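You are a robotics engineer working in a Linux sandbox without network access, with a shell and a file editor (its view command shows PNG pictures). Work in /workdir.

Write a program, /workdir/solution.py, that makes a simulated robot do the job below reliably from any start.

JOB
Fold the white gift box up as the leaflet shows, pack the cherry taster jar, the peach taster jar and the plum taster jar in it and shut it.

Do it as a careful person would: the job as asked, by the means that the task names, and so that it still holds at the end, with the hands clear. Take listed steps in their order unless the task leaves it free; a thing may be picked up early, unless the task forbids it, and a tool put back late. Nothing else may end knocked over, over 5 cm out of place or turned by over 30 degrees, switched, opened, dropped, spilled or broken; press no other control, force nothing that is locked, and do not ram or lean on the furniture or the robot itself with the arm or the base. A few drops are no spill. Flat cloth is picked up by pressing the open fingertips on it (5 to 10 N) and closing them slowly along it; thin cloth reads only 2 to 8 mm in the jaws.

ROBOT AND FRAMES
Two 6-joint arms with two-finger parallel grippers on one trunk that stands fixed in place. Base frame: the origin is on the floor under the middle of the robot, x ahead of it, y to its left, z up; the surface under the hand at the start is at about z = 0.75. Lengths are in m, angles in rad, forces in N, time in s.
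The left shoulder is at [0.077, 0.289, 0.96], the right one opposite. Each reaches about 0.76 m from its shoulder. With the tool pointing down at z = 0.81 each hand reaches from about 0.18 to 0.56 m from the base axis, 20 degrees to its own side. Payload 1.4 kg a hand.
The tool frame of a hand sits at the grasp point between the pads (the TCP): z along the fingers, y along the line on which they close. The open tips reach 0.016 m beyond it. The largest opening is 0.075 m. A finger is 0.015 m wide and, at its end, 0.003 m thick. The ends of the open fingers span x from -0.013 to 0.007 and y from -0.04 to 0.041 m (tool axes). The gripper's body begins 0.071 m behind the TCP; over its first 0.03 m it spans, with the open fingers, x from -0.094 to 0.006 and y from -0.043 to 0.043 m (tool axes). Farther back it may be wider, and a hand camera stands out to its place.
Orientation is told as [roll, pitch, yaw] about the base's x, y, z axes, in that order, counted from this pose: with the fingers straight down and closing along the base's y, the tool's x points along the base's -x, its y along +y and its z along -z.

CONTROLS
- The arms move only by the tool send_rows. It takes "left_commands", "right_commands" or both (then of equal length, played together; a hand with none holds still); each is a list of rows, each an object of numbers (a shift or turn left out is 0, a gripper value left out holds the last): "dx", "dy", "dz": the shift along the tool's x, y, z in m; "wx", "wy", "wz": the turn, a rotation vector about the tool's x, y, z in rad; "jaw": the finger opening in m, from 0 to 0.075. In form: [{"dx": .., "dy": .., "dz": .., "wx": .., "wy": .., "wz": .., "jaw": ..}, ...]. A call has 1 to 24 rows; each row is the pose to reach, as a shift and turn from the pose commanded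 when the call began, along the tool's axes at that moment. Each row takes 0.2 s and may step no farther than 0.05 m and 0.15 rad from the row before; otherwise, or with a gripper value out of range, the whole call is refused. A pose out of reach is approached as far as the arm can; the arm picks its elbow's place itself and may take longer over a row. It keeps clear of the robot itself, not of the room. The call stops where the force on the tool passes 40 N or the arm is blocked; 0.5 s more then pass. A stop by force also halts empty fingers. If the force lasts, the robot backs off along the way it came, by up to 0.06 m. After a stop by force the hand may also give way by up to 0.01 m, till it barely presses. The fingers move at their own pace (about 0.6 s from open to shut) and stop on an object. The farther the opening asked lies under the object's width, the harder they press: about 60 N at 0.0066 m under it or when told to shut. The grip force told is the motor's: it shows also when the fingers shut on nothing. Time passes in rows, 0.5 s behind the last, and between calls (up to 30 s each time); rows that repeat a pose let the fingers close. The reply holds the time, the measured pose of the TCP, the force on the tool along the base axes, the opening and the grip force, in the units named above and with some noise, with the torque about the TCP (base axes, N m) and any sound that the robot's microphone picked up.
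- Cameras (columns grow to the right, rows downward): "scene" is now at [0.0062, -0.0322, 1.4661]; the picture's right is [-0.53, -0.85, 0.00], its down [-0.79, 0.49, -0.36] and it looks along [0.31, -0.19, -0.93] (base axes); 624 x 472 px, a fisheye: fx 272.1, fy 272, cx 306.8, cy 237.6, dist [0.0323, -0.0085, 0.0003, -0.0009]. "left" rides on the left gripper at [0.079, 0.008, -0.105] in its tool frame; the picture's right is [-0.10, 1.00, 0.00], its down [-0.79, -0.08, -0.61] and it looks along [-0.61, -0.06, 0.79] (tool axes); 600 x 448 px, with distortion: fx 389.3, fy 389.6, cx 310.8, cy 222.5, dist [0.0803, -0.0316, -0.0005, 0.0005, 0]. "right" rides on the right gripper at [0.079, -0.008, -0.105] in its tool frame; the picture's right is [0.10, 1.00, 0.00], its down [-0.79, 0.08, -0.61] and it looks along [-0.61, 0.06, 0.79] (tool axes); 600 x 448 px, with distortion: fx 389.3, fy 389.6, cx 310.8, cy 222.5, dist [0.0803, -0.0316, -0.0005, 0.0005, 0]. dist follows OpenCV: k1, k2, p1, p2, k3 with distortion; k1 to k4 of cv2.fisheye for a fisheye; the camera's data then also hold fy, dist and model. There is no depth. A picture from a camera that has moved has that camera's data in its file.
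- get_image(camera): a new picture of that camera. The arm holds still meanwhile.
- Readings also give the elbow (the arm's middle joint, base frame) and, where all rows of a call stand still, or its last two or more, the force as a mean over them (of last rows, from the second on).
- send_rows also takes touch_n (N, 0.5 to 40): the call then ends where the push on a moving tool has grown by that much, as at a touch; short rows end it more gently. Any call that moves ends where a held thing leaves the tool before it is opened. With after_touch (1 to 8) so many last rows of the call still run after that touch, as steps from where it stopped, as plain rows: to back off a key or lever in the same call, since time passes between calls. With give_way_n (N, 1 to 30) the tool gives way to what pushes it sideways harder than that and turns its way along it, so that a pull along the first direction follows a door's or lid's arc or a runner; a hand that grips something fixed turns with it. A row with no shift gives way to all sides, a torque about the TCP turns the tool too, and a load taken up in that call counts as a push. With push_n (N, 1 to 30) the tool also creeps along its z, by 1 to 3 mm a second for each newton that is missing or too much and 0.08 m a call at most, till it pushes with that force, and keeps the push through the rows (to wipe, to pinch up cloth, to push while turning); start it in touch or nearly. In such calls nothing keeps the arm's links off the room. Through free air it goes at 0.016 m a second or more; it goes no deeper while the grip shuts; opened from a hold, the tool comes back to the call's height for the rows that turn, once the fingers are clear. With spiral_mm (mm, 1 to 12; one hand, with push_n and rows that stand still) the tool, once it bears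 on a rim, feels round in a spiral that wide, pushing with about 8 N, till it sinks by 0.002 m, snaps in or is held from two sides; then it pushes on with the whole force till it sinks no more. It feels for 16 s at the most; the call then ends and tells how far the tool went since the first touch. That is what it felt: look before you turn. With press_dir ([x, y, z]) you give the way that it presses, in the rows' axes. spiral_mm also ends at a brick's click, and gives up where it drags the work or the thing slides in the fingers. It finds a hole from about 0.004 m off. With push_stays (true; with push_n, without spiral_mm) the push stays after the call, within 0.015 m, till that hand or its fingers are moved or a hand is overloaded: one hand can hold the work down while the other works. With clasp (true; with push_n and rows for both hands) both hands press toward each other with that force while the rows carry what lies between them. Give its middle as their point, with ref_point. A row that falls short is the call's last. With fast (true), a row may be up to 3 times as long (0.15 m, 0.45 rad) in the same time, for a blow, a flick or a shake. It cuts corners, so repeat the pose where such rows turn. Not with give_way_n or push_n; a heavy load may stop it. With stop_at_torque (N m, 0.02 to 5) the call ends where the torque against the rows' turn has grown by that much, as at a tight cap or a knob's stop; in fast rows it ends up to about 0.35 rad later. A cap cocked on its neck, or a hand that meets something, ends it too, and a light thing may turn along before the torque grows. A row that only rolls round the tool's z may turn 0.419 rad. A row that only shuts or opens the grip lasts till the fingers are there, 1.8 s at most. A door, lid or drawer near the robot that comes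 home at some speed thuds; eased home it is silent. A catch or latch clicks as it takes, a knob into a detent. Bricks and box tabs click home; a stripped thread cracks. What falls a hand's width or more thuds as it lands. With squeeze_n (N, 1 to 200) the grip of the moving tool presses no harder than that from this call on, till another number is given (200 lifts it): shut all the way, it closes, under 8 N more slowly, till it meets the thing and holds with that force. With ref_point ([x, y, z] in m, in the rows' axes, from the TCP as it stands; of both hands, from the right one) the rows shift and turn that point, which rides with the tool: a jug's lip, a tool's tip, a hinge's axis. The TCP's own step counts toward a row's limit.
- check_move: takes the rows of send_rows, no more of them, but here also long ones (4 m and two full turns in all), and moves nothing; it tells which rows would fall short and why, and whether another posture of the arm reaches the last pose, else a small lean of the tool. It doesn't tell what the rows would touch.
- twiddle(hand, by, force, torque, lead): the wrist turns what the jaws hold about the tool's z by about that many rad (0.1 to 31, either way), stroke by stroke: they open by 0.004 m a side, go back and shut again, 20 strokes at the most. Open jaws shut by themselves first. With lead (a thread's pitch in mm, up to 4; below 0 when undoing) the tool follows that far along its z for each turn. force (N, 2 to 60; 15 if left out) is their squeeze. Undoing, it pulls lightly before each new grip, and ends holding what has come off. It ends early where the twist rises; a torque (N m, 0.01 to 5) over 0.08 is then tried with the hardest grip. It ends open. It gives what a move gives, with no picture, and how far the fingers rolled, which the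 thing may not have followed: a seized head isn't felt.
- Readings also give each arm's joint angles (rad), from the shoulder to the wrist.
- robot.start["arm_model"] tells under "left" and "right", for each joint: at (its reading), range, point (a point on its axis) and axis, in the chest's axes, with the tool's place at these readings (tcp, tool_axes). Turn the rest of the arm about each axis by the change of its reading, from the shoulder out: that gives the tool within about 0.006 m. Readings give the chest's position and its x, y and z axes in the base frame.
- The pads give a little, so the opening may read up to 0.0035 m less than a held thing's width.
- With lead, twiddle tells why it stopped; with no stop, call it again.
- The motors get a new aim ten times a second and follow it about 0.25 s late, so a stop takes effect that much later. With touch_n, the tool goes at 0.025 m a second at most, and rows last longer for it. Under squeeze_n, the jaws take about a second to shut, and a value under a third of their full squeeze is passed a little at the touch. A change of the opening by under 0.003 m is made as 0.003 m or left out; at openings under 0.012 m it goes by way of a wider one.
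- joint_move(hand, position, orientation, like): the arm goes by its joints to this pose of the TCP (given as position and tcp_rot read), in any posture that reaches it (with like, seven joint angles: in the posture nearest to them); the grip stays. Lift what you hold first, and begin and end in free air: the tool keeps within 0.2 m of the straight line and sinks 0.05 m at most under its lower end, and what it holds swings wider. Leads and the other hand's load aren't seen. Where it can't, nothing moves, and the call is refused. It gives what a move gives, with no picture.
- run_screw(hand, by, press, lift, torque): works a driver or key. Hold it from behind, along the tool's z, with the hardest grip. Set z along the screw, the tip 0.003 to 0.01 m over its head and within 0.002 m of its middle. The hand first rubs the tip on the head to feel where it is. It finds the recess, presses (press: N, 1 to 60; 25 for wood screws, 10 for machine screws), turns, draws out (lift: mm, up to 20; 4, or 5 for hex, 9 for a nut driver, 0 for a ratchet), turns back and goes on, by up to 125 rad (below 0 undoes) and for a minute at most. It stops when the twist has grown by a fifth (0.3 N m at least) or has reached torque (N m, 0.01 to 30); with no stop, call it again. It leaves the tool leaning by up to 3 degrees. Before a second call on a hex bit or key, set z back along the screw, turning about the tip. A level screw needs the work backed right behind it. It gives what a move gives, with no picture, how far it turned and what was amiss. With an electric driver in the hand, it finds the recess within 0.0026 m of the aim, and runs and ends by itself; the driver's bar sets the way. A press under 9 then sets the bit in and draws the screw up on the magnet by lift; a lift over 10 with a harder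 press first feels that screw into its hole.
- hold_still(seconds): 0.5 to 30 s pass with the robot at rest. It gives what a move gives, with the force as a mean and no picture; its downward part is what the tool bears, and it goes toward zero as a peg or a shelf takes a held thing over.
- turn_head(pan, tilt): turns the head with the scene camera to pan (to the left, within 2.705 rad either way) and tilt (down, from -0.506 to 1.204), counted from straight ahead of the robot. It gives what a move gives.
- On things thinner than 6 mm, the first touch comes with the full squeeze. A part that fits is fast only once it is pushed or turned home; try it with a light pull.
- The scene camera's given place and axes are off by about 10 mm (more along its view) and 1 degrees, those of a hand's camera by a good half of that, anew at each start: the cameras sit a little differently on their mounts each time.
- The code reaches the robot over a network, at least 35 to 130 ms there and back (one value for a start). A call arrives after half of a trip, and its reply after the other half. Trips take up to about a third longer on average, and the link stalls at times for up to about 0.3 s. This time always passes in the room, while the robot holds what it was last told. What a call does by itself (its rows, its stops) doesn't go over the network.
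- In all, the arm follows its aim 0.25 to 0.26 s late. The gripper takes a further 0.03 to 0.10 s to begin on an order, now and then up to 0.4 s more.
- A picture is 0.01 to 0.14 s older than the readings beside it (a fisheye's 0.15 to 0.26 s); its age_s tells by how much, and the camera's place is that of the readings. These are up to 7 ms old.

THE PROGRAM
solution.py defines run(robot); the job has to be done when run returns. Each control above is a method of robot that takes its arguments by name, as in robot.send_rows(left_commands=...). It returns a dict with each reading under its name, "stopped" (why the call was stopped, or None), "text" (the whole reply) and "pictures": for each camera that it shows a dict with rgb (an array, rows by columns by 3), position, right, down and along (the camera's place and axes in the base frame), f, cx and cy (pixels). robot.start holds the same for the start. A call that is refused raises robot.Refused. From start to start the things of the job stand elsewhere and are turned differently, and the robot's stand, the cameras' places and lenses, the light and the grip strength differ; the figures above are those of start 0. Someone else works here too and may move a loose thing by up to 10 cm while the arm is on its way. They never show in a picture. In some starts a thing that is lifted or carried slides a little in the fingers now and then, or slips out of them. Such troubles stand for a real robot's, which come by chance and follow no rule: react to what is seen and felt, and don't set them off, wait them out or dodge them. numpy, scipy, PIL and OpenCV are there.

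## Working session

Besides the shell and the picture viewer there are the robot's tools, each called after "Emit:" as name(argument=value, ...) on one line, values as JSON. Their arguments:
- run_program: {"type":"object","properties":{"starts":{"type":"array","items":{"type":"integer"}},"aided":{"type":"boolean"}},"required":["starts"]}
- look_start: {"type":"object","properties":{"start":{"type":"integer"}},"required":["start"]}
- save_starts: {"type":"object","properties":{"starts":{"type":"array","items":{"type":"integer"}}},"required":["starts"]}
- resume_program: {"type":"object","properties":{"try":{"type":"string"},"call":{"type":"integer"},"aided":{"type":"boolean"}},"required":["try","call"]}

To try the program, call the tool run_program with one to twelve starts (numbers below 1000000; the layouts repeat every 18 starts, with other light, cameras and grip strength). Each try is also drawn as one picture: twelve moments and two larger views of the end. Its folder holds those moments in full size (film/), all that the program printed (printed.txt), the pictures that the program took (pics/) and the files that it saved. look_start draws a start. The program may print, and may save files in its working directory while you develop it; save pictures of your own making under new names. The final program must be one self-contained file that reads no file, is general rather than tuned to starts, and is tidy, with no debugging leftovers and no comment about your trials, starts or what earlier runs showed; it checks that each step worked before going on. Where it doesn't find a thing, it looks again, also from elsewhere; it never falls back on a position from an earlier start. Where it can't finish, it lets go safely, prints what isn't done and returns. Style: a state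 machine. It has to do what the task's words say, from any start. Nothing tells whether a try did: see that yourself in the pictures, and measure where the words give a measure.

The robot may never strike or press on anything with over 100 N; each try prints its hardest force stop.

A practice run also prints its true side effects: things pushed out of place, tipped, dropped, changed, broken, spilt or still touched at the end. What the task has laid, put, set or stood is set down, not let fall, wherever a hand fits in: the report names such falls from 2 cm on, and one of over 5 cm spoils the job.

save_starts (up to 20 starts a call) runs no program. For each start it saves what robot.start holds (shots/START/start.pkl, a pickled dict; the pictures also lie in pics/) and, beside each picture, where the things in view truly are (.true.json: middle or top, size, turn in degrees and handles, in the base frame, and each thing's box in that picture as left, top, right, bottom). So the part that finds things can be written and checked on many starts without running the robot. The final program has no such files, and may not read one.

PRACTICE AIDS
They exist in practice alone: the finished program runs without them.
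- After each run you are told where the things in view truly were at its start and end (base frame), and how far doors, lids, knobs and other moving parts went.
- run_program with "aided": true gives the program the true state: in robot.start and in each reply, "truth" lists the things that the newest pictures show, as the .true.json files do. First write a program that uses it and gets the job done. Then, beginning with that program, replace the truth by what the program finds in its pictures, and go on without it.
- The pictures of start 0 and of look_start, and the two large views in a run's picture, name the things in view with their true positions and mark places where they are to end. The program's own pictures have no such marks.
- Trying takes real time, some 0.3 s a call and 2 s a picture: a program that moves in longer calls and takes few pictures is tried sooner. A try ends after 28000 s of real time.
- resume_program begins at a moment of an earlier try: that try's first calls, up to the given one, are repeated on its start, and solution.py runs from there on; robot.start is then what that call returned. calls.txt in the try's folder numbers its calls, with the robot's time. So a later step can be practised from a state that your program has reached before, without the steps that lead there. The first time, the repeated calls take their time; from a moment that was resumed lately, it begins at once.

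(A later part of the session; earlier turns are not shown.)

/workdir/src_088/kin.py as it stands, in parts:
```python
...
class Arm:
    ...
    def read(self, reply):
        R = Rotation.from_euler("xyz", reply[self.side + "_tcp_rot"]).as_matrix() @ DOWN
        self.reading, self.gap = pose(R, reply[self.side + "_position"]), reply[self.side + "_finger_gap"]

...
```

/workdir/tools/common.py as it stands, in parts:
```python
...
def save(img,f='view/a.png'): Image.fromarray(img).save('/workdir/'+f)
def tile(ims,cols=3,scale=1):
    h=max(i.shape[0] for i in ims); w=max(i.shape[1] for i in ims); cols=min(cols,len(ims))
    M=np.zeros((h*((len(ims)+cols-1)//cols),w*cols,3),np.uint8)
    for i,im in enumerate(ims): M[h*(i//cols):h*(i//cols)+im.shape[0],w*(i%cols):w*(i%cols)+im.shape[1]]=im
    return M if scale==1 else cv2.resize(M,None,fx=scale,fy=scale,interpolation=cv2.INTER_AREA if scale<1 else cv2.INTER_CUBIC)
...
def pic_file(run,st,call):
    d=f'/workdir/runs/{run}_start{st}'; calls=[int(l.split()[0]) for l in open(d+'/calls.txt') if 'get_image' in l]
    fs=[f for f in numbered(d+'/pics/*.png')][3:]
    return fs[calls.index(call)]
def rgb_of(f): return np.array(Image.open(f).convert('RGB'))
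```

```bash
cd /workdir && cat src/cell.py; cat src/trace.py | sed -n 1,112p
```

```text
# ---------------------------------------------------------------- the robot at its table

class Cell:
    """The robot at its table, and what it knows of the things there."""

    def __init__(self, robot):
        self.rig = Rig(robot)
        self.arms = self.rig.arms
        self.box = Box(on_table(0, 0, 0))
        self.table = self.tray = self.leaflet = self.wanted = None
        self.jars, self.barred, self.palettes = {}, [], {arm: Palette() for arm in self.arms + [None]}

    @property
    def waiting_jars(self):
        feet = [foot for name, foot in self.jars.items() if name != self.wanted]
        return [Slab(*foot[:2], 0, 0, 0, foot[2] - TABLE + JAR_HEIGHT, JAR_RADIUS) for foot in feet]

    @property
    def things(self):
        """What the hands and the box must keep clear of."""
        return [thing for thing in (self.tray, self.leaflet) if thing] + self.waiting_jars

    def inside_table(self, pts):
        """How far inside the table's near and right edges points lie."""
        return rotate(inv(self.table), pts - self.table[:3, 3])[..., :2].min(-1)

    def bare(self, pts):
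        """Which points at the table's level are sure to be on the table and before the leaflet."""
        before_leaflet = apply(self.leaflet.back, pts)[:, 0] < -self.leaflet.half[0] - 0.01
        return (self.inside_table(pts) > 0.01) & before_leaflet & (norm(pts[:, :2]) < 0.9)

    def seat_room(self, seats, passing=False):
        """The room that the box would have on some seats, from other things and from the table's edge.

        A flat blank may pass under the beam that bears the arms.
        """
        rim = self.box.local().rim()
        pts, body = apply(seats, rim), [TRUNK] if passing and rim[:, 2].max() < UNDER_BEAM else [BEAM, TRUNK]
        clear, inside_edge = gap_among(pts, body + self.things), self.inside_table(pts[..., :4, :])
        return np.concatenate([clear / (15 * MM), inside_edge / (20 * MM)], -1)

    def seat_lack(self, seats):
        """What speaks against seats for the box: their distance, their lack of room, and that no way led to one like them."""
        away = lambda seat: np.c_[seats[:, :2, 3] - seat[:2, 3], 0.22 * (seats[:, :2, 0] - seat[:2, 0])]
        far, barred = away(self.box.seat()) / 0.15, [7 - norm(away(seat)) / (10 * MM) for seat in self.barred]
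        return np.column_stack([far, -far, lack(self.seat_room(seats)), *barred])

    def path_to(self, goal):
        """Places, close behind one another, that lead the box to a seat and round what lies between."""
        start = place_of(self.box.seat())
        way = np.r_[goal[:2, 3] - start[:2], wrap(heading(goal) - start[2])]
        detours = vec(*np.mgrid[-10:11, -10:11] * 15 * MM, 0).reshape(-1, 3)
        places = start + np.linspace(0, 1, 25)[:, None, None] * way + detours
        bends, totals = (norm(detours[:, None] - detours) / (10 * MM)) ** 2, [1e9 * norm(detours)]
        for options in places[1:]:
            cost = 3 * cost_of(lack(self.seat_room(on_table(*options.T), passing=True))) + (norm(detours) / (30 * MM)) ** 2
            totals.append((totals[-1] + bends).min(1) + cost)
        chosen = [norm(detours).argmin()]
        for total in totals[-2::-1]:
            chosen.insert(0, (total + bends[chosen[0]]).argmin())
        return places[np.arange(len(places)), chosen]

    def plan_move(self, goal):
        """A plan that takes the box to a seat, or as far toward it as the hands can at once; or None."""
        seat, path = self.box.seat(), self.path_to(goal)
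        spin = abs(path[-1, 2] - path[0, 2])
        for share in np.array([1, 0.5, 0.25]) / max(1, spin / (1.0 if self.box["back"] < 35 else 2.2)):
            stops = path[np.linspace(0, share * (len(path) - 1), 4 + int(share * spin)).round().astype(int)]
            passed = stops[:-1] + np.linspace(0, 1, 8)[:, None, None] * np.diff(stops, axis=0)
            gaps = gap_among(apply(on_table(*passed.reshape(-1, 3).T), self.box.local().rim()), self.waiting_jars).min(1)
            if gaps.min() > min(8 * MM, gaps[0] - 2 * MM):
                for motions in move_jobs(self.box, list(inv(seat) @ on_table(*stops.T))):
                    choice = Job(self, *motions).best()
                    if choice.room > (0.15 if self.barred else 0.4):
                        return choice

    # Moving

    def travel(self, arm, goal, jaw=None, keep_other=True):
        """Bring an arm to joint angles through free air."""
        jaw, arm.trim = arm.jaw if jaw is None else jaw, np.zeros(6)
        for _ in range(3):
            self.rig.settle(arm)
            if abs(arm.aims[:6] + arm.bend(goal) - goal).max() < 1e-3 and arm.jaw == jaw:
                return
            way = route(arm, goal, jaw, self.rig.other(arm), self.box, self.things)
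            if way is None and not keep_other:
                self.park(self.rig.other(arm))
                return self.travel(arm, goal, jaw)
            if way is None:
                raise Trouble("no free way for the %s arm" % arm.side)
            self.rig.move(arm, way, [arm.jaw, jaw, jaw])
            if abs(arm.q - goal).max() < 0.04:
                return
            arm.astray = True
        raise Trouble("the %s arm is held up" % arm.side)

    def upper_first(self):
        return sorted(self.arms, key=lambda arm: -arm.tool[2, 3])

    def park(self, *arms):
        for arm in arms:
            side = np.sign(arm.chain.point[0, 1])
            self.travel(arm, arm.solve(pose(turn(side * 0.6 * EZ) @ DOWN, [0.25, side * 0.43, TABLE + 0.24]))[0])

    def back_out(self, arm, jaw):
        """Let go where the hand is, and draw it back along its fingers as far as the arm reaches."""
        q, leeway = arm.solve(backed(arm.tool, np.linspace(0, 70 * MM, 8)))
        jaw, arm.trim = 0 if arm.laden else max(jaw, arm.gap), np.zeros(6)
        self.rig.move(arm, arm.q, jaw, rest=3)
        self.rig.move(arm, q[:max(1, int(np.cumprod(leeway > 0).sum()))], jaw, speed=0.08)

    def joints(self, choice):
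        return [arm.solve(self.box.seat() @ np.array([key.T for key in keys]))[0] for arm, keys in zip(choice.arms, choice.keys)]

    def approach(self, choice):
        """Bring the hand that begins a plan to its first key; gives its arm."""
        joints, (first, second) = self.joints(choice), choice.arms
        if len(joints) == 1 or room_between(both_balls(first, joints[0], WIDE), standing(second)).min() < 1.5:
            self.park(second)
        hand = min(moments(choice.keys)[0])
        self.travel(choice.arms[hand], joints[hand][0], choice.keys[hand][0].jaw, keep_other=False)
        return choice.arms[hand]

    def perform(self, choice):
        """Play a plan's keys; after a stop the hands let go and back out."""
        seat, joints, begun = self.box.seat(), self.joints(choice), []

        def manner(moment):
            hand, i = min(moment.items())
            pace = choice.keys[hand][i].pace
            return list(moment), pace, i == 0, i * bool(pace["rest"])

        try:
            for (hands, pace, arriving, _), group in groupby(moments(choice.keys), manner):
                group, motions = list(group), {}
                for hand in hands:
                    arm, steps = choice.arms[hand], [moment[hand] for moment in group]
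                    keys = [choice.keys[hand][i] for i in steps]
                    if arriving:
                        self.travel(arm, joints[hand][0], keys[0].jaw)
                        begun.append(hand)
                    else:
                        motions[arm] = joints[hand][steps], [key.jaw for key in keys], np.array([key.load(seat) for key in keys])
                if motions and not self.rig.move_together(motions, **pace) and self.rig.reply["stopped"]:
                    raise Trouble("a move was stopped: %s" % self.rig.reply["stopped"])
                if keys[-1].box:
                    self.box = keys[-1].box.at(seat @ keys[-1].box.T)
        except Trouble:
            for hand in sorted(begun, reverse=True):
                self.back_out(choice.arms[hand], choice.keys[hand][-1].jaw)
            raise

    # Looking

    def clear_postures(self, arm, targets, distance):
        """Postures in free air from which a hand's camera points at one of some targets."""
        q = viewpoints(arm, targets, distance, len(targets))
        side = np.sign(arm.chain.point[0, 1]) * (balls(arm, q, arm.jaw)[:, :OUTER, 1] - targets[:, 1].mean())
        q = q[np.argsort(side.min(1) < -0.05, kind="stable")[:max(30, min(200, (side.min(1) > -0.05).sum()))]]
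        q = q[free_room(arm, q, arm.jaw, self.rig.other(arm), self.box, self.things).min(1) > 4]
        return q[np.argsort(norm((q - arm.q) * JOINT_WEIGHTS) + RANDOM.random(len(q)))]

    def viewpoint(self, arm, names, states):
        """A posture from which a hand's camera shows much of the box in some states, and of some panels above all; or None."""
        targets = self.box.spot("floor", 0, 15, 30) + 0.02 * RANDOM.normal(size=(4000, 3))
        q = self.clear_postures(arm, targets, (0.28, 0.38))[:40]
        fingers = Sight(arm.lens, arm.tool @ arm.mount, np.c_[balls(arm, arm.q, arm.gap), RADII])
        weights = np.array([3 if p.name in names else 0.5 for p in PANELS])

        def edges(box, q):
            panels = edge_rows(box.at(self.box.T), fingers, arm.tool_at(q) @ arm.mount)[0]
            return np.bincount(panels, minlength=len(PANELS))

        return max(q, key=lambda q: sum(weights @ np.sqrt(edges(box, q)) for box in states), default=None)

    def shapes(self, arms):
        """Pictures from some hands and from the head, ready for finding the box."""
        return [Shape(self.rig.sight(arm), self.bare, self.palettes[arm]) for arm in arms + [None]]

    def glance(self, names, states):
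        """Bring the free hands to where they see the box well, and take pictures."""
        looking = []
        for arm in self.upper_first():
            goal = None if arm.laden else self.viewpoint(arm, names, states)
            if goal is None:
                self.park(arm)
            else:
                self.travel(arm, goal, keep_other=bool(looking))
                looking.append(arm)
        return self.shapes(looking)

    def level_at(self, p):
        """The point under p on the table, on the tray or on the box's floor."""
        within = lambda seat, half: (abs(apply(inv(seat), p)[:2]) < half).all()
        height = 4 * MM * within(self.tray.seat, self.tray.half) or CARD * within(self.box.seat(), [0.09, 0.05])
        return np.r_[p[:2], TABLE + height]

    def survey_table(self):
        """Find the blank, the tray, the table's edges, the leaflet and the jars with the scene camera; gives the blank's seat."""
        def sure(what, least, share, seat):
            if share < least:
                raise Trouble("the %s isn't in view" % what)
            return seat

        self.park(*self.arms[::-1])
        sight = self.rig.sight()
        blank, tray = sure("blank", 0.5, *find_blank(sight)), sure("tray", 0.5, *find_tray(sight))
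        self.table = sure("table", 0.3, *find_table(sight, blank, tray))
        foot = sure("leaflet", 0.5, *find_leaflet(sight, self.table))
        self.tray = Slab(*tray[:2, 3], heading(tray), *TRAY[:2], TRAY[2])
        self.leaflet = Slab(*apply(foot, [LEAFLET[1] / 2, 0, 0])[:2], heading(foot), *LEAFLET[[1, 0, 2]], lean=0.42)
        self.jars = {name: find_jar(sight, name, self.level_at(tray[:3, 3]), 0.16)[1] for name in LIDS}
        return blank

    def calibrate(self):
        """Learn the arms' and cameras' errors from pictures of the flat blank."""
        survey = Survey(self.arms, self.box)
        for arm in self.arms:
            arm.error = Arm.USUAL.copy()
            target = apply(self.box.T, RANDOM.uniform([-0.1, -0.03, 0], [0.1, 0.12, 0], (5000, 3)))
            q = viewpoints(arm, target, (0.24, 0.33), len(target))
            q = q[free_room(arm, q, WIDE, self.rig.other(arm), self.box, self.things).min(1) > 4]
            if len(q) < 14:
                raise Trouble("the %s camera can't be brought over the blank" % arm.side)
            chosen = [q[norm(q - np.median(q, 0)).argmin()]]
            while len(chosen) < 14:
                chosen.append(q[norm((q[:, None] - chosen) * JOINT_WEIGHTS).min(1).argmax()])
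            for goal in chosen:
                self.travel(arm, goal, WIDE)
                sight = self.rig.sight(arm)
                if survey.add(arm, sight):
                    Shape(sight, self.bare, self.palettes[arm]).teach(survey.box)
                    if len(survey.shots[arm]) in (1, 3):
                        survey.solve()
                if len(survey.shots[arm]) == 9:
                    break
            if len(survey.shots[arm]) < 5:
                raise Trouble("the %s camera doesn't find the blank" % arm.side)
            survey.solve()
            survey.add_fingertips(arm)
            self.park(arm)
        survey.solve()
        sight = self.rig.sight()
        if apart(find_blank(sight)[1], self.box.T) > 15 * MM:
            raise Trouble("the blank was moved while it was measured")
        self.box = survey.box
        result = fit(self.box, [sight], np.zeros(6), np.zeros(len(PANELS)), [np.repeat([0.02, 0.015], 3)], (12, 8, 4, 3, 2))
        self.rig.scene_error, sight.T = difference(result.cameras[0], sight.view.T), result.cameras[0]
        Shape(sight, self.bare, self.palettes[None]).teach(self.box)


import traceback
CPU = time.process_time
_locate, _stays, ME, _print = locate, stays, [], print


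def print(*a, **k):
    with open('log.txt', 'a') as f:
        _print(*a, file=f)


def locate(shapes, expected, spread, others=(), anywhere=False):
    t, c = CPU(), ME[0]
    r = _locate(shapes, expected, spread, others, anywhere)
    c.keep('look', shapes, expected=(expected.T, expected.angles), spread=spread, others=[b.angles for b in others], lost=anywhere, got=(r.box.T, r.box.angles))
    state_text(c.rig.reply)
    s = ''
    if 'box' in TRUE:
        tb = true_box(); d = (r.box.angles - tb.angles) / DEG
        s = 'ERR %.0f %.0f y%.1f ' % (*(r.box.T[:2, 3] - tb.T[:2, 3]) * 1000, wrap(heading(r.box.T) - heading(tb.T)) / DEG) + ' '.join('%s%+d' % (short(p.name), v) for p, v in zip(PANELS, d) if abs(v) > 4)
    c.say('look%d sh%.2f' % (len(shapes), r.share), box_text(r.box), s, 'cpu %.0f' % (CPU() - t))
    return r


def stays(shapes, box):
    r, c = _stays(shapes, box), ME[0]
    if not r:
        c.say('ALARM', box_text(box).split('box')[1], '| true', state_text(c.rig.reply))
        c.keep('moved', shapes, expected=(box.T, box.angles))
    return r


class Traced(Packer):
    LIMIT = 2700
    STOP = None
    crashes = 0

    def __init__(self, robot):
        Packer.__init__(self, robot)
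        ME[:] = [self]
        rig = self.rig
        def take(reply):
            Rig.take(rig, reply)
            extra = [l for l in reply['text'].split('\n') if l and not l.startswith(('stops so', 'left_', 'right_', 'clock', 'chest', 'head', 'left joints', 'right joints'))]
            if extra or reply['stopped']:
                self.say('TEXT n%d' % rig.robot.n, ' '.join(extra)[:420], *(['F', reply['left_ft_force'], reply['right_ft_force']] if reply['stopped'] else []), *([reply['left_joint angles'], reply['right_joint angles']] if 'would meet' in reply['text'] else []))
            return reply
        rig.take = take

    def clock(self):
        return self.rig.reply['clock']

    def say(self, *a):
        print('%d' % self.clock(), *a)

    def run(self, state=State.SURVEY):
        Packer.run(self, state)
        self.say('END', self.left(), state_text(self.rig.reply), 'cpu %d' % CPU())
        _print('END %d' % self.clock(), self.left()[:2], 'troubles', self.counts['troubles'], 'crashes', self.crashes)

    def advance(self, state):
        if self.clock() > self.LIMIT or self.crashes > 2 or (self.STOP and self.STOP(self)):
            return State.END
        if state is State.PLAN:
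            checkpoint(self, clicked=[s.title for s in self.clicked])
        self.say('--', state.name, 'n%d' % self.rig.robot.n, (self.step.title if state is State.FOLD else self.wanted if 'JAR' in state.name else ''))
        try:
            return Packer.advance(self, state)
        except Exception:
            print(traceback.format_exc()); self.crashes += 1
            return State.RECOVER

    def on_calibrate(self):
        r = Packer.on_calibrate(self)
        self.say('cal', box_text(self.box), '|', state_text(self.rig.reply))
        return r

    def on_plan(self):
        t = CPU()
        r = Packer.on_plan(self)
        if r is not State.FINISH:
            ch = self.choice
            self.say('plan %s: %s cost %.0f room %.2f cpu %d' % (self.wanted or self.step.title, ch.arms[0].side[0], ch.cost, ch.room, CPU() - t),
                     '-> (%.2f %.2f %d)' % (*ch.seat[:2, 3], heading(ch.seat) / DEG) if r is State.RESEAT else '')
        return r

    def keep(self, tag, shapes, **more):
        sights = [(dict(s.sight.view.__dict__, rgb=cv2.imencode('.jpg', s.sight.view.rgb, [1, 97])[1]), s.sight.T, zlib.compress((s.sight.hidden > 0).tobytes())) for s in shapes]
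        cams = [next(getattr(k, 'side', 'scene') for k, p in self.palettes.items() if p is s.palette) for s in shapes]
        pickle.dump(dict(sights=sights, cams=cams, true=dict(TRUE), table=self.table, **more), open('%s%d.pkl' % (tag, self.rig.robot.n), 'wb'))

    def perform(self, choice):
        self.say('do', '+'.join(type(m).__name__ for m in choice.job.motions), choice.arms[0].side[0], ' '.join('%.2f' % v if abs(v) < 10 else '%d' % v for v in choice.x))
        rig, seat = self.rig, self.box.seat()
        def noted(motions, **pace):
            r = Rig.move_together(rig, motions, **pace)
            if len(motions) > 1 or 'speed' in pace:
                note(rig, '   .', list(motions)[-1], seat)
            return r
        rig.move_together = noted
        try:
            Packer.perform(self, choice)
        finally:
            del rig.move_together

    def see_jar(self, sight, around, span):
        score, foot = find_jar(sight, self.wanted, self.level_at(around), span)
        r = Packer.see_jar(self, sight, around, span)
        true = [t['centre'] for n, t in TRUE.items() if isinstance(n, str) and self.wanted in n and 'centre' in t]
        self.say('jar %s %.2f' % (self.wanted, score), (self.jars[self.wanted] if r else foot).round(3), 'true', true)
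        return r
```

```bash
cd /workdir && grep -n "get_image" runs/088_start150/calls.txt | awk '$1+0>=455 && $1+0<=600' | head -40; grep -n "^10[5-9][0-9] \|^110[0-9] \|^12[45][0-9] " runs/088_start150/log.txt | grep -i "TEXT\|look\|jar " | cut -c1-330
```

```text
455:455 1038.4 s get_image
456:456 1038.5 s get_image
467:467 1052.3 s get_image
470:470 1062.7 s get_image
472:472 1067.6 s get_image
474:474 1072.1 s get_image
482:482 1090.5 s get_image
483:483 1090.7 s get_image
497:497 1110.7 s get_image
499:499 1114.0 s get_image
500:500 1114.1 s get_image
504:504 1124.9 s get_image
505:505 1125.1 s get_image
519:519 1145.4 s get_image
521:521 1150.0 s get_image
522:522 1150.2 s get_image
525:525 1160.8 s get_image
526:526 1160.9 s get_image
542:542 1183.2 s get_image
544:544 1186.5 s get_image
545:545 1186.6 s get_image
547:547 1197.0 s get_image
548:548 1197.2 s get_image
554:554 1206.8 s get_image
556:556 1210.5 s get_image
557:557 1210.6 s get_image
559:559 1217.1 s get_image
560:560 1217.2 s get_image
566:566 1228.4 s get_image
568:568 1232.9 s get_image
569:569 1233.0 s get_image
572:572 1242.1 s get_image
573:573 1242.2 s get_image
586:586 1258.8 s get_image
589:589 1265.1 s get_image
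592:592 1273.0 s get_image
593:593 1273.2 s get_image
594:594 1273.3 s get_image
597:597 1286.7 s get_image
598:598 1286.8 s get_image
341:1052 jar cherry 1.13 [0.397 0.029 0.753] true [[0.4, 0.02, 0.772]]
344:1052 -- PICK_JAR n467 peach
345:1062 jar peach 0.83 [ 0.367 -0.269  0.754] true [[0.363, -0.272, 0.773]]
348:1062 -- PICK_JAR n470 peach
349:1067 jar peach 0.82 [ 0.34  -0.259  0.754] true [[0.344, -0.264, 0.773]]
352:1067 -- PICK_JAR n472 peach
353:1072 jar peach 0.90 [ 0.342 -0.259  0.754] true [[0.344, -0.264, 0.773]]
360:1083 -- PLACE_JAR n480 peach
428:1258 jar peach 0.00 [0.323 0.002 0.753] true [[0.376, 0.045, 0.772]]
429:1258 -- SEEK_JAR n586 peach
```

```bash
cd /workdir && cat > /tmp/v.py <<'E'
exec(open('/workdir/tools/common.py').read())
ims=[rgb_of(pic_file('088',150,c)) for c in (467,482,504,586,589,592)]
save(tile(ims,3))
E
python3 /tmp/v.py; sed -n 356,432p runs/088_start150/log.txt | cut -c1-200 | grep -v "^.... *\. \|look"
```

```text
1083 -- PLAN n480 
1083 plan peach: r cost 4 room 0.72 cpu 0 
1083 -- PLACE_JAR n480 peach
1090 do Ferry r 0.27 2.74 0.04 0.02 -0.60 0.40 0.03 -2.18
place_jar: the right hand meets something
1105 -- RECOVER n495 
1110 -- INSPECT n496 
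1113 -- PLAN n500 
1113 plan peach: r cost 5 room 0.71 cpu 0 
1113 -- PLACE_JAR n500 peach
1124 do Ferry r 0.27 -1.70 0.04 0.01 -0.17 0.40 0.03 -2.17
place_jar: the right hand meets something
1140 -- RECOVER n517 
1145 -- INSPECT n518 
1149 -- PLAN n522 
1149 plan peach: r cost 7 room 0.54 cpu 0 
1149 -- PLACE_JAR n522 peach
1160 do Ferry r 0.27 0.53 0.03 0.02 -0.40 0.40 0.03 -2.17
place_jar: the right hand meets something
1178 -- RECOVER n540 
1183 -- INSPECT n541 
1186 -- PLAN n545 
1186 plan peach: r cost 13 room 0.70 cpu 3 -> (0.40 0.09 41)
1186 -- RESEAT n545 
1196 do Pinch l 140 -26 2.67 0.35 0.40 0.03 -2.17
1206 -- INSPECT n553 
1210 -- PLAN n557 
1210 plan peach: r cost 10 room 0.70 cpu 0 -> (0.40 0.09 39)
1210 -- RESEAT n557 
1217 do Pinch l -28 -91 1.57 0.04 0.40 0.05 -1.10
1228 -- INSPECT n565 
1232 -- PLAN n569 
1232 plan peach: r cost 3 room 0.74 cpu 0 
1232 -- PLACE_JAR n569 peach
1242 do Ferry r 0.27 1.30 -0.04 0.01 0.38 0.41 0.08 0.67
1258 jar peach 0.00 [0.323 0.002 0.753] true [[0.376, 0.045, 0.772]]
1258 -- SEEK_JAR n586 peach
seek_jar: no free way for the right arm
1258 -- RECOVER n586 
1265 -- INSPECT n588 
```

View /workdir/view/a.png

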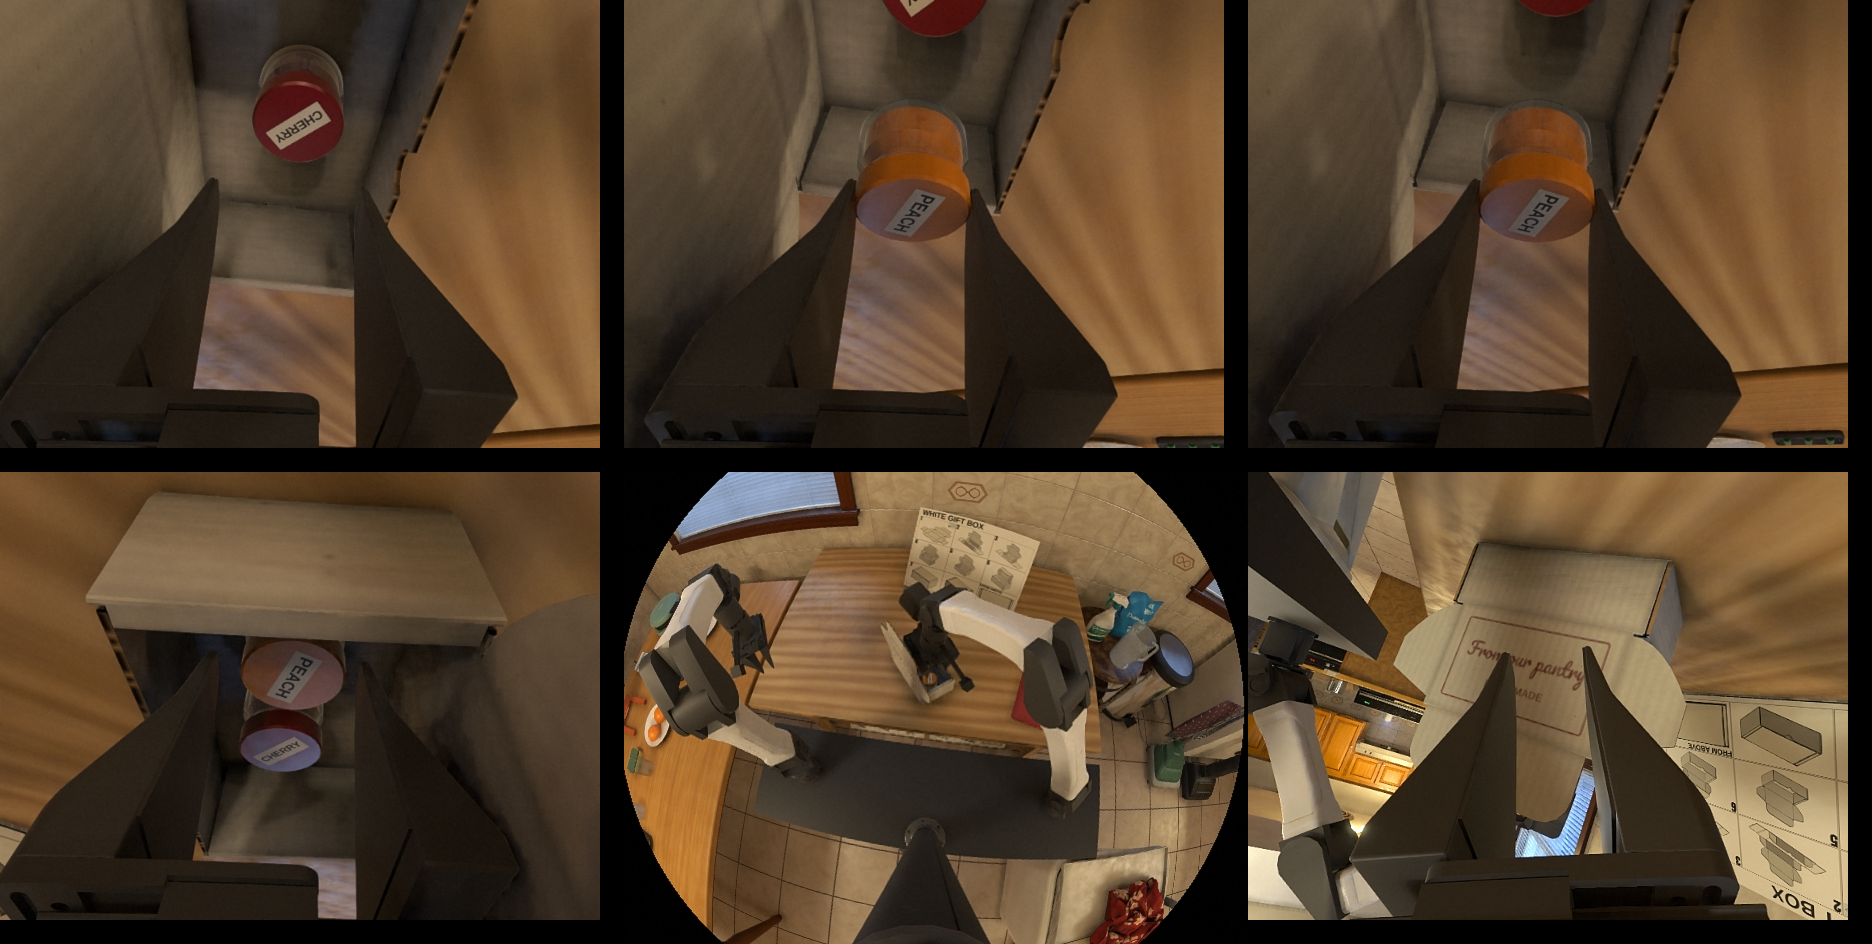

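```bash
cd /workdir && for s in 146 159; do echo "== $s"; grep -n "TEXT" runs/088_start$s/log.txt | grep -v click | cut -c1-330; done; grep -n "class Drag" -A75 src/motions.py
```

```text
== 146
38:260 TEXT n97 stopped in row 7 (left hand): the force on the tool passed its limit at 40 N (the readings are from after the stop); the commanded pose is now the measured one F [0.6, 1.5, -0.7] [3.7, 4.6, 0.8]
115:474 TEXT n193 stopped in row 22 (left hand): the force on the tool passed its limit at 40 N (the readings are from after the stop); the commanded pose is now the measured one F [1.4, 0.2, 2.8] [-1.7, -1.8, -0.2]
== 159
20:224 TEXT n77 stopped in row 9 (left hand): the force on the tool passed its limit at 40 N (the readings are from after the stop); the commanded pose is now the measured one F [-0.6, -0.1, 0.4] [0.2, 1.0, 0.6]
56:324 TEXT n125 stopped in row 11 (left hand): the force on the tool passed its limit at 40 N (the readings are from after the stop); the commanded pose is now the measured one F [-2.4, 0.0, 0.2] [-2.1, -2.9, 0.0]
305:1044 TEXT n438 stopped in row 6 (right hand): the held thing left the tool; the commanded pose is now the measured one F [-1.4, 0.1, 0.0] [-0.3, 0.1, 0.1]
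309:1056 TEXT n443 stopped in row 6 (right hand): the held thing left the tool; the commanded pose is now the measured one F [-0.2, -0.9, 0.4] [-1.5, 0.0, 0.5]
65:class Drag(Motion):
66-    """One of two hands that press lightly on the lying card and slide it over the table; they go on by what it lags."""
67-    LAG, berth = 12 * MM, 1.5
68-
69-    def __init__(self, box, stops):
70-        self.now, self.box, self.stops = box.local(), box.flat(), stops
71-        self.lying = [p.name for p, corners in zip(PANELS, self.box.corners()) if corners[:, 2].max() < CARD]
72-        self.bounds = [(-0.21, 0.21), (-0.1, 0.25)] + TURN * 2
73-
74-    def keys(self, x, y, *turned):
75-        start, end = np.array(turned[:3]), np.array(turned[3:])
76-        tips = [rotate(stop, vec(x, y, HOVER)) + stop[:3, 3] for stop in self.stops]
77-        length = norm(np.diff(tips, axis=0)).sum(0)[..., None]
78-        tips.append(tips[-1] + unit(tips[-1] - tips[-2]) * length * (0.12 + self.LAG / (length + self.LAG)))
79-        poses = [placed(tool_turn(*start + t * (end - start)), tip) for t, tip in zip(np.linspace(0, 1, len(tips)), tips)]
80-        boxes = [self.box.at(stop) for stop in self.stops + self.stops[-1:]]
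81-        keys = [Key(READY, backed(poses[0], 50 * MM), 0, self.now),
82-                Key(HOLD, poses[0], 0, boxes[0], -8 * EZ, speed=LANDING, rest=1)]
83-        for T, box, way in zip(poses[1:], boxes[1:], np.diff(tips, axis=0)):
84-            keys.append(Key(WORK, T, 0, box, 2 * way / (norm(way)[..., None] + 5 * MM) - 8 * EZ, speed=0.07))
85-        return keys + [Key(WORK, T, 0, box, -5 * EZ, rest=1), Key(LEAVE, T, 0, box), Key(LEAVE, backed(T, 50 * MM), 0, box)]
86-
87-    def flaws(self, x, y, *turned):
88-        return [turned[i] for i in (0, 1, 3, 4)] + [0.5 * (turned[2] - turned[5])]
89-
90-    def rooms(self, x, y, *turned):
91-        return [inside(self.lying, x / MM, y / MM) / 15]
92-
93-    def strain(self, one, other):
94-        return [np.minimum(norm(apply(one[1].T, TIP) - apply(other[1].T, TIP)) - 0.21, 0) / 0.03]
95-
96-
97-class Pry(Motion):
98-    """A finger's pad pushes on the front wall's cut edge and lifts it by friction, turning the floor about the back crease."""
99-    JAW, LEAN = 40 * MM, 9 * DEG
100-
101-    def __init__(self, box, push):
102-        self.states, self.push = [box.folded({"back": a}).flat("back") for a in (0, 10, 21, 32, 44)], push
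103-        self.bounds = [(-78, 78), (0.02, 0.25), (-1, 1)]
104-
105-    def keys(self, x, heel, flip):
106-        R, pad = tool_turn(heel * np.sign(flip), self.LEAN, np.pi * (flip < 0)), vec(0, -np.sign(flip) * self.JAW / 2, TIP[2])
107-        at = lambda box, beyond, height=HOVER: placed(R, box.spot("front", x, -112.4 - beyond, 0) + height * EZ, pad)
108-        flat, last, low = self.states[0], self.states[-1], ("front", "table")
109-        keys = [Key(WORK, at(flat, 12, 37 * MM), self.JAW, flat),
110-                Key(WORK, at(flat, 12, 0), self.JAW, flat, -3.8 * EZ, low, speed=LANDING, rest=1),
111-                Key(WORK, at(flat, 0, 0), self.JAW, flat, [0, 4.5, -5.5], low, speed=0.04),
112-                Key(WORK, at(flat, 0, 0), self.JAW, flat, [0, self.push, -3], low, speed=0.04)]
113-        for box in self.states[1:]:
114-            keys.append(Key(WORK, at(box, 0), self.JAW, box, rotate(box.T, [0, self.push, -0.5]), ("front",), speed=0.04))
115-        return keys + [Key(WORK, at(last, 12), self.JAW, last, speed=0.08)]
116-
117-    def flaws(self, x, heel, flip):
118-        return [5 * (heel - 0.1)]
119-
120-    def rooms(self, x, heel, flip):
121-        return [(abs(x) - 14) / 7]
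122-
123-
124-class Sweep(Motion):
125-    """The shut fingertips push on a panel's outer face and turn it about its crease; the long lid they also lead back.
126-
127-    They ask for shares of the crease's moment at the outset, on the way, on arrival and at rest. What a soft crease doesn't
128-    take up of these lets them run ahead, toward the panel's edge, so they may dip toward the crease on the way.
129-    """
130-
131-    def __init__(self, box, crease, start, end, angle, shares=(0.6, 1, 1, 1), dip=0, touched=(), early=False):
132-        self.now, self.box, self.crease, self.shares = box.local(), box.flat(), crease, shares
133-        self.dip, self.early, self.touched = dip, early, (crease,) + touched
134-        first = max(box[crease] + 5, 25)
135-        self.states = [self.box.folded({crease: a}) for a in np.linspace(first, angle, int((angle - first) / 36) + 2)]
136-        self.bounds = start + TURN + end + TURN
137-
138-    def keys(self, *numbers):
139-        k = INDEX[self.crease]
140-        start, end = np.array(numbers[:5]), np.array(numbers[5:])
```

```bash
cd /workdir && cat src/step.py; grep -n "laden" src/plan.py src/kin.py
```

```text
# ---------------------------------------------------------------- planning a step for one or two hands

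class Key:
    """A pose of a hand in the frame of the box's seat, for many candidate plans at once.

    Keys are played by stage; those of two hands in the same stage are played together.
    """

    def __init__(self, stage, T, jaw, box, force=np.zeros(3), touched=(), depth=30 * MM, torque=np.zeros(3), gap=None,
                 speed=0.1, rest=0, **options):
        self.stage, self.T, self.jaw, self.box, self.touched, self.depth = stage, T, jaw, box, touched, depth
        self.force, self.torque = (np.broadcast_to(v, T.shape[:-2] + (3,)) for v in (force, torque))
        self.gap, self.fixed = np.broadcast_to(jaw if gap is None else gap, T.shape[:-2]), False
        self.pace = dict(speed=speed, rest=rest, **options)

    def load(self, seat):
        return np.concatenate([rotate(seat, self.force), rotate(seat, self.torque)], -1)


def moments(all_keys):
    """The keys in their order; each moment tells for the hands that move which of their keys they go to."""
    order = []
    for stage in sorted({key.stage for keys in all_keys for key in keys}):
        lists = [[(hand, i) for i, key in enumerate(keys) if key.stage == stage] for hand, keys in enumerate(all_keys)]
        order += [dict(pairs) for pairs in zip(*filter(None, lists))]
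    return order


class Job:
    """What the hands do in one step, the holding hand first, and the search for the details of their motions.

    A plan is a row of numbers: those of each motion, then the x, y and yaw of the box's seat.
    """

    def __init__(self, cell, *motions):
        self.cell, self.motions = cell, motions
        self.lo, self.hi = np.array([b for m in motions for b in m.bounds], float).T
        self.cuts = np.cumsum([len(m.bounds) for m in motions])

    def keys(self, x):
        """The keys of one plan, or without repetitions those of many."""
        all_keys = [m.keys(*part) for m, part in zip(self.motions, np.split(x.T, self.cuts))]
        if x.ndim > 1:
            all_keys = [list(dict.fromkeys(keys)) for keys in all_keys]
        for key in all_keys[-1]:
            if key.fixed:
                key.T = inv(on_table(*x.T[-3:])) @ key.T
        return all_keys

    def reach(self, arm, seats, keys):
        """An arm's joint angles at its keys, how far they give there, and the room that is left to its limits."""
        T, load = seats @ np.array([key.T for key in keys]), np.array([key.load(seats) for key in keys])
        q, leeway = arm.solve(T)
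        levers = arm.levers(q)
        give = (levers * load[..., None, :]).sum(-1) / STIFFNESS
        lag, tips = norm((levers[..., :3] * give[..., None]).sum(-2)), apply(T, TIP)
        borne = np.where(tips[..., 2] < TABLE + 10 * MM, self.cell.inside_table(tips) / (8 * MM), 9)
        jumps = abs(np.diff(q, axis=0)).max(2) * np.array([[a.fixed == b.fixed] for a, b in zip(keys, keys[1:])])
        rooms = [leeway / 0.07, arm.leeway(q + give) / 0.07, (78 * MM - lag) / (7 * MM), borne, (1.3 - jumps) / 0.25]
        return q, give, np.vstack(rooms).T

    def rooms(self, arms, x):
        """All the room that plans leave, and what else speaks against them."""
        seats, all_keys = on_table(*x[:, -3:].T), self.keys(x)
        rooms, centres, now, seen = [], [], {}, set()
        for arm, keys in zip(arms, all_keys):
            q, give, room = self.reach(arm, seats, keys)
            centres.append(both_balls(arm, q, np.array([key.gap for key in keys]), give))
            rooms += [room, room_around(centres[-1], self.cell.things).min(0)]
        for moment in moments(all_keys):
            for hand, i in moment.items():
                now[hand] = all_keys[hand][i], centres[hand][:, i]
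            box = all_keys[hand][i].box or box
            for key, at in now.values():
                if (id(key.T), key.gap.flat[0], id(box)) not in seen:
                    rooms.append(room_at(at[0], box, seats, key.touched, key.depth))
                    seen.add((id(key.T), key.gap.flat[0], id(box)))
            if len(now) == 2:
                rooms.append(room_between(now[0][1], now[1][1]) - self.motions[0].berth)
        flaws = self.motions[0].strain(*all_keys)
        for m, part in zip(self.motions, np.split(x.T, self.cuts)):
            flaws = flaws + m.flaws(*part)
            rooms += [np.transpose([room]) for room in m.rooms(*part)]
        return np.hstack(rooms), np.transpose(flaws)

    def shortfalls(self, arms, x, lo, hi):
        rooms, flaws = self.rooms(arms, x)
        flaws = np.c_[flaws, (2 * (2 * x - lo - hi) / (hi - lo + 1e-6))[:, -3:]]
        return np.c_[lack(rooms), flaws, -flaws, self.cell.seat_lack(on_table(*x[:, -3:].T))]

    def guesses(self, arms, lo, hi, count):
        """Random plans that are within easy reach: for each of some seats the best few of many draws for each hand."""
        seats = RANDOM.uniform(lo[-3:], hi[-3:], (400, 3))
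        seats = seats[np.argsort(cost_of(self.cell.seat_lack(on_table(*seats.T))))[:40]]
        x = RANDOM.uniform(lo, hi, (1600, len(lo)))
        x[:, -3:] = np.repeat(seats, 40, 0)
        parts, total = [], 0
        for arm, keys, part in zip(arms, self.keys(x), np.split(x, self.cuts, 1)):
            cost = cost_of(lack(self.reach(arm, on_table(*x[:, -3:].T), keys)[2])).reshape(40, 40)
            best = (np.argsort(cost)[:, :5] + 40 * np.arange(40)[:, None]).ravel()
            parts.append(part[best])
            total = total + cost.ravel()[best]
        x = np.hstack(parts + [np.repeat(seats, 5, 0)])[np.argsort(total)[:100]]
        return x[np.argsort(cost_of(self.shortfalls(arms, x, lo, hi)))[:count]]

    def search(self, arms, place, span, rounds, first=None):
        """A plan for these arms, with the box's seat within a span of a place."""
        lo, hi = np.r_[self.lo, place - span], np.r_[self.hi, place + span]
        x = self.guesses(arms, lo, hi, rounds[0]) if first is None else [np.clip(first, lo, hi)]
        return Choice(self, arms, *descend(lambda x: self.shortfalls(arms, x, lo, hi), x, lo, hi, rounds))

    def best(self, places=None, span=np.zeros(3), effort=2):
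        """Search at each place with each arm in each part; search again while the best plan is cramped; then polish it."""
        rounds, arms = [5] * 3 + [3] * 3 + [1] * 3, self.cell.arms
        orders = [order for order in (arms, arms[::-1]) if all(arm.laden == m.laden for arm, m in zip(order, self.motions))]
        trials = [(order, np.array(place), span) for order in orders for place in places or [place_of(self.cell.box.seat())]]
        if not trials:
            raise Trouble("no hand is free")
        found = [self.search(*trial, rounds) for trial in trials]
        for _ in range(effort):
            first = cheapest(*found)
            for i in np.argsort([choice.cost for choice in found])[:2]:
                if first.room < 1 and found[i].cost < 4 * first.cost + 50:
                    found[i] = cheapest(found[i], self.search(*trials[i], rounds))
        i = np.argmin([choice.cost for choice in found])
        return self.search(*trials[i], [1] * 8, found[i].x)

    def brought_here(self, choice):
        """A plan for another seat, fitted to where the box is."""
        return self.search(choice.arms, place_of(self.cell.box.seat()), np.zeros(3), [1] * 10, choice.x)


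def cheapest(*choices):
    return min(choices, key=lambda choice: choice.cost)


class Choice:
    """A job with its details settled."""

    def __init__(self, job, arms, x, cost):
        self.job, self.arms, self.x, self.cost = job, arms, x, cost
        self.room = job.rooms(arms, x[None])[0].min()
        self.seat, self.keys = on_table(*x[-3:]), job.keys(x)
        self.good = self.room > 0.5 and cost < 40
src/plan.py:107:    if arm.laden:
src/plan.py:165:    ends, gaps = np.array([arm.q, goal]), np.array([arm.gap, max(arm.gap, jaw), arm.gap if arm.laden else jaw])
src/kin.py:187:        self.astray, self.laden, self.trim = False, False, np.zeros(6)
```

```bash
cd /workdir && sed -n 32,41p runs/088_start146/log.txt | cut -c1-170; sed -n 105,118p runs/088_start146/log.txt | cut -c1-170; echo; sed -n 14,23p runs/088_start159/log.txt | cut -c1-170; sed -n 50,58p runs/088_start159/log.txt | cut -c1-170; sed -n 298,316p runs/088_start159/log.txt | cut -c1-170; sed -n 92,98p runs/088_start146/calls.txt | cut -c1-200; sed -n 1,64p src/motions.py
```

```text
240 look3 sh0.94  box(0.390 0.126 0.751 y-17 t0) ERR -18 -7 y-0.9  cpu 0
240 -- PLAN n90 
240 plan lift the floor off the table: l cost 0 room 1.60 cpu 6 -> (0.41 0.12 2)
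240 -- RESEAT n90 
252 do Drag+Drag r -0.06 -0.08 -0.00 0.00 0.98 0.00 0.00 0.98 -0.04 0.24 0.00 -0.00 1.00 -0.00 -0.00 1.00 0.39 0.13 -0.29
258    . l -39,237,1 F 0,0,-4 g0 ft8/7 |  (408 133 y-16 t0)
260 TEXT n97 stopped in row 7 (left hand): the force on the tool passed its limit at 40 N (the readings are from after the stop); the commanded pose is now the measured o
260    . l -112,197,-1 F 0,0,0 g0 ft1/5 |  (426 121 y-7 t0)
263    . l -112,196,66 F 0,0,2 g0 ft3/2 |  (426 121 y-7 t0)
266    . r -8,-96,66 F 0,0,3 g0 ft0/2 |  (426 121 y-7 t0)
445    . l -59,-37,46 F -1,-1,3 g0 ft4/4 | F=33 B=25 (394 166 y-87 t0)
445 -- INSPECT n180 
445 look1 sh0.88 F=26 B=16 L=12 TK=2 rO=-2 lO=-3 box(0.373 0.159 0.756 y-87 t3) ERR -21 -7 y-0.3 F-6 B-8 L+13 cpu 0
452 look3 sh0.89 F=32 B=24 L=-2 box(0.376 0.159 0.750 y-87 t0) ERR -18 -7 y-0.2  cpu 1
452 -- PLAN n186 
452 plan raise the back wall: l cost 5 room 1.09 cpu 4 
452 -- FOLD n186 raise the back wall
461 do Press+Sweep l -62 -30 0.20 0.16 -3.13 72 230 -1.00 0.52 1.64 33 250 -0.62 0.70 1.40 0.38 0.16 -1.52
463    . l -63,-28,9 F 1,0,-2 g0 ft1/1 | F=33 B=25 (394 166 y-87 t0)
466    . l -68,-38,0 F 0,1,-17 g0 ft15/1 | F=33 B=25 (394 166 y-87 t0)
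474 TEXT n193 stopped in row 22 (left hand): the force on the tool passed its limit at 40 N (the readings are from after the stop); the commanded pose is now the measured
474    . r 61,-4,160 F 0,0,0 g0 ft3/2 | F=33 B=106 L=6 (394 167 y-87 t7)
477    . r 89,-46,206 F 1,0,0 g0 ft1/3 | F=33 B=50 (383 162 y-94 t0)
480    . l -81,-50,65 F -1,-1,7 g0 ft3/1 | F=33 B=50 (383 162 y-94 t0)

200 look3 sh0.93  box(0.420 0.091 0.750 y-67 t0) ERR -1 -1 y-0.1  cpu 0
200 -- PLAN n71 
200 plan lift the floor off the table: l cost 3 room 2.05 cpu 9 -> (0.41 0.11 8)
200 -- RESEAT n71 
216 do Drag+Drag l -0.11 0.17 -0.02 0.05 0.59 -0.00 0.02 0.59 0.02 -0.09 0.03 0.03 1.79 -0.03 0.08 1.79 0.42 0.09 -1.17
222    . r 20,-88,2 F 0,0,-6 g0 ft7/9 |  (421 92 y-67 t0)
224 TEXT n77 stopped in row 9 (left hand): the force on the tool passed its limit at 40 N (the readings are from after the stop); the commanded pose is now the measured o
224    . r 36,-82,4 F 0,0,0 g0 ft0/1 |  (424 92 y-58 t0)
227    . r 35,-83,67 F 0,0,3 g0 ft0/8 |  (424 92 y-58 t0)
230    . l -163,111,65 F 0,0,1 g0 ft1/0 |  (424 92 y-58 t0)
305 look3 sh0.92  box(0.437 0.106 0.751 y-19 t0) ERR -1 -0 y0.5  cpu 0
305 -- PLAN n119 
305 plan lift the floor off the table: l cost 0 room 1.53 cpu 4 -> (0.41 0.11 0)
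305 -- RESEAT n119 
316 do Drag+Drag l -0.05 0.24 0.00 -0.00 0.25 -0.00 0.00 0.25 -0.11 -0.08 -0.00 -0.00 1.22 0.00 -0.00 1.22 0.44 0.11 -0.34
321    . r -112,-83,2 F -1,0,-6 g0 ft6/7 |  (438 106 y-20 t0)
324 TEXT n125 stopped in row 11 (left hand): the force on the tool passed its limit at 40 N (the readings are from after the stop); the commanded pose is now the measured
324    . r -104,-107,7 F 0,0,0 g0 ft2/3 |  (425 104 y-8 t0)
327    . r -107,-114,69 F 0,1,2 g0 ft1/1 |  (425 104 y-8 t0)
1031    . r 78,-7,25 F 0,0,-3 g33 ft13/4 | F=88 B=89 rfe=90 rbe=90 rO=90 rT=99 rI=51 (369 102 y-74 t0)
1033    . r 82,-7,11 F 0,1,-7 g29 ft13/6 | F=88 B=89 rfe=89 rbe=89 rO=90 rT=98 rI=62 (369 102 y-74 t0)
1036    . r 92,-6,12 F 0,1,-2 g9 ft13/2 | F=88 B=89 rfe=90 rbe=90 rO=90 rT=70 rI=110 (370 102 y-73 t0)
1037    . r 93,-4,18 F 1,0,0 g13 ft13/1 | F=88 B=90 rfe=90 rbe=90 rO=90 rT=76 rI=104 (370 101 y-73 t0)
1039 TEXT n436 heard: click
1039    . r 94,-7,9 F 1,0,-2 g13 ft14/2 | F=88 B=90 lbe=83 rfe=90 rbe=90 rO=90 rT=81 rI=100 (370 101 y-73 t0)
1041    . r 90,-2,18 F 0,0,1 g20 ft13/2 | F=88 B=90 rfe=89 rbe=90 rO=90 rT=81 rI=99 (370 101 y-73 t0)
1044 TEXT n438 stopped in row 6 (right hand): the held thing left the tool; the commanded pose is now the measured one F [-1.4, 0.1, 0.0] [-0.3, 0.1, 0.1]
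1048    . r 91,0,20 F 0,-1,1 g9 ft15/1 | F=89 B=90 rfe=89 rbe=89 rO=90 rT=83 rI=98 (370 102 y-73 t0)
1050    . r 91,-1,18 F -1,2,-12 g9 ft13/12 | F=89 B=90 rfe=90 rbe=90 rO=90 rT=83 rI=98 (370 102 y-73 t0)
1052    . r 92,-4,17 F 0,0,1 g20 ft15/1 | F=89 B=90 rfe=89 rbe=89 rO=90 rT=82 rI=97 (370 102 y-73 t0)
1056 TEXT n443 stopped in row 6 (right hand): the held thing left the tool; the commanded pose is now the measured one F [-0.2, -0.9, 0.4] [-1.5, 0.0, 0.5]
1060    . r 90,-4,18 F 0,1,0 g9 ft13/0 | F=89 B=90 rfe=89 rbe=89 rO=90 rT=83 rI=97 (369 102 y-73 t0)
1062    . r 91,-6,16 F -1,2,-12 g9 ft13/11 | F=89 B=90 rfe=89 rbe=89 rO=90 rT=83 rI=97 (369 102 y-73 t0)
1063    . r 90,-4,17 F 0,0,1 g20 ft13/1 | F=89 B=90 rfe=89 rbe=89 rO=90 rT=83 rI=96 (369 102 y-73 t0)
1066    . r 91,-2,19 F 0,0,1 g9 ft13/1 | F=89 B=90 rfe=90 rbe=90 rO=90 rT=84 rI=97 (369 102 y-73 t0)
1068    . r 91,-3,15 F 0,1,-10 g9 ft13/9 | F=89 B=90 rfe=90 rbe=90 rO=90 rT=84 rI=97 (369 102 y-73 t0)
1070    . r 90,-2,15 F 0,0,-1 g24 ft13/1 | F=89 B=90 rfe=89 rbe=89 rO=90 rT=83 rI=96 (369 102 y-73 t0)
1071    . r 92,-45,82 F 1,-1,2 g24 ft13/3 | F=89 lbe=83 rfe=89 rbe=89 rO=90 rT=83 rI=96 (369 102 y-73 t0)
92 252.9 s send_rows
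93 253.0 s get_image
94 253.1 s get_image
95 255.4 s send_rows
96 258.5 s send_rows
97 260.8 s send_rows
98 262.2 s send_rows


# ---------------------------------------------------------------- motions of one hand at the box

LEAN, ROLL = (-1.0, 1.0), (-4.0, 4.0)
TURN = [LEAN, LEAN, ROLL]
HOVER = 7 * MM
LANDING = 0.035  # m/s, for fingertips that come down on something hard
READY, HOLD, WORK, LEAVE = 0, 10, 20, 30
WINGS = ("wing", 1), ("wing", -1)


def raised(T, height):
    return shifted(T, height * EZ)


class Motion:
    """A family of ways for a hand: the bounds of its numbers and, for given numbers, its keys, flaws and rooms.

    Its berth is the room that it wants from the other arm on top of the usual.
    """
    laden, berth = False, 0

    def flaws(self, *numbers):
        return []

    def rooms(self, *numbers):
        return []

    def strain(self, *all_keys):
        return []


def inside(names, x, y):
    """How far, in millimetres, a place on the flat blank lies within one of some panels."""
    return -np.min([PANELS[INDEX[name]].beyond(np.array([x, y]) * MM) for name in names], 0) / MM


class Press(Motion):
    """The shut fingertips push a panel down: a lying one on the table, or one whose outer face is up on what bears it."""

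    def __init__(self, box, panel, xs, ys, force, lying=True):
        self.now, self.box, self.panel, self.force = box.local(), box.flat(panel if lying else "floor"), panel, force
        self.height, self.narrow = (7 if lying else -4), panel[0] == "top"
        self.bounds = [xs, ys] + TURN

    def keys(self, x, y, *turned):
        R = tool_turn(*turned)
        T = placed(R, self.box.spot(self.panel, x, y, self.height))
        touch = raised(placed(R, self.now.spot(self.panel, x, y, self.height)), MM)
        above = backed(touch, 35 * MM)
        return [Key(HOLD, above, 0, self.now), Key(HOLD, touch, 0, self.now, rest=int(self.narrow), exact=self.narrow),
                Key(HOLD + 1, T, 0, self.box, self.force, speed=LANDING, rest=2),
                Key(LEAVE, T, 0, None), Key(LEAVE, above, 0, None)]

    def flaws(self, x, y, lean_x, lean_y, roll):
        return [1.5 * lean_x, 1.5 * lean_y] + [5 * lean_x, 3 * lean_y, 4 * np.sin(roll)] * self.narrow

    def strain(self, held, work=()):
        """How the other hand's push tends to spin the box about this hold."""
        hold, borne = apply(held[2].T, TIP), 12 * MM * norm(self.force)
        return [np.cross(apply(key.T, TIP) - hold, key.force)[..., 2] / borne for key in work]
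```

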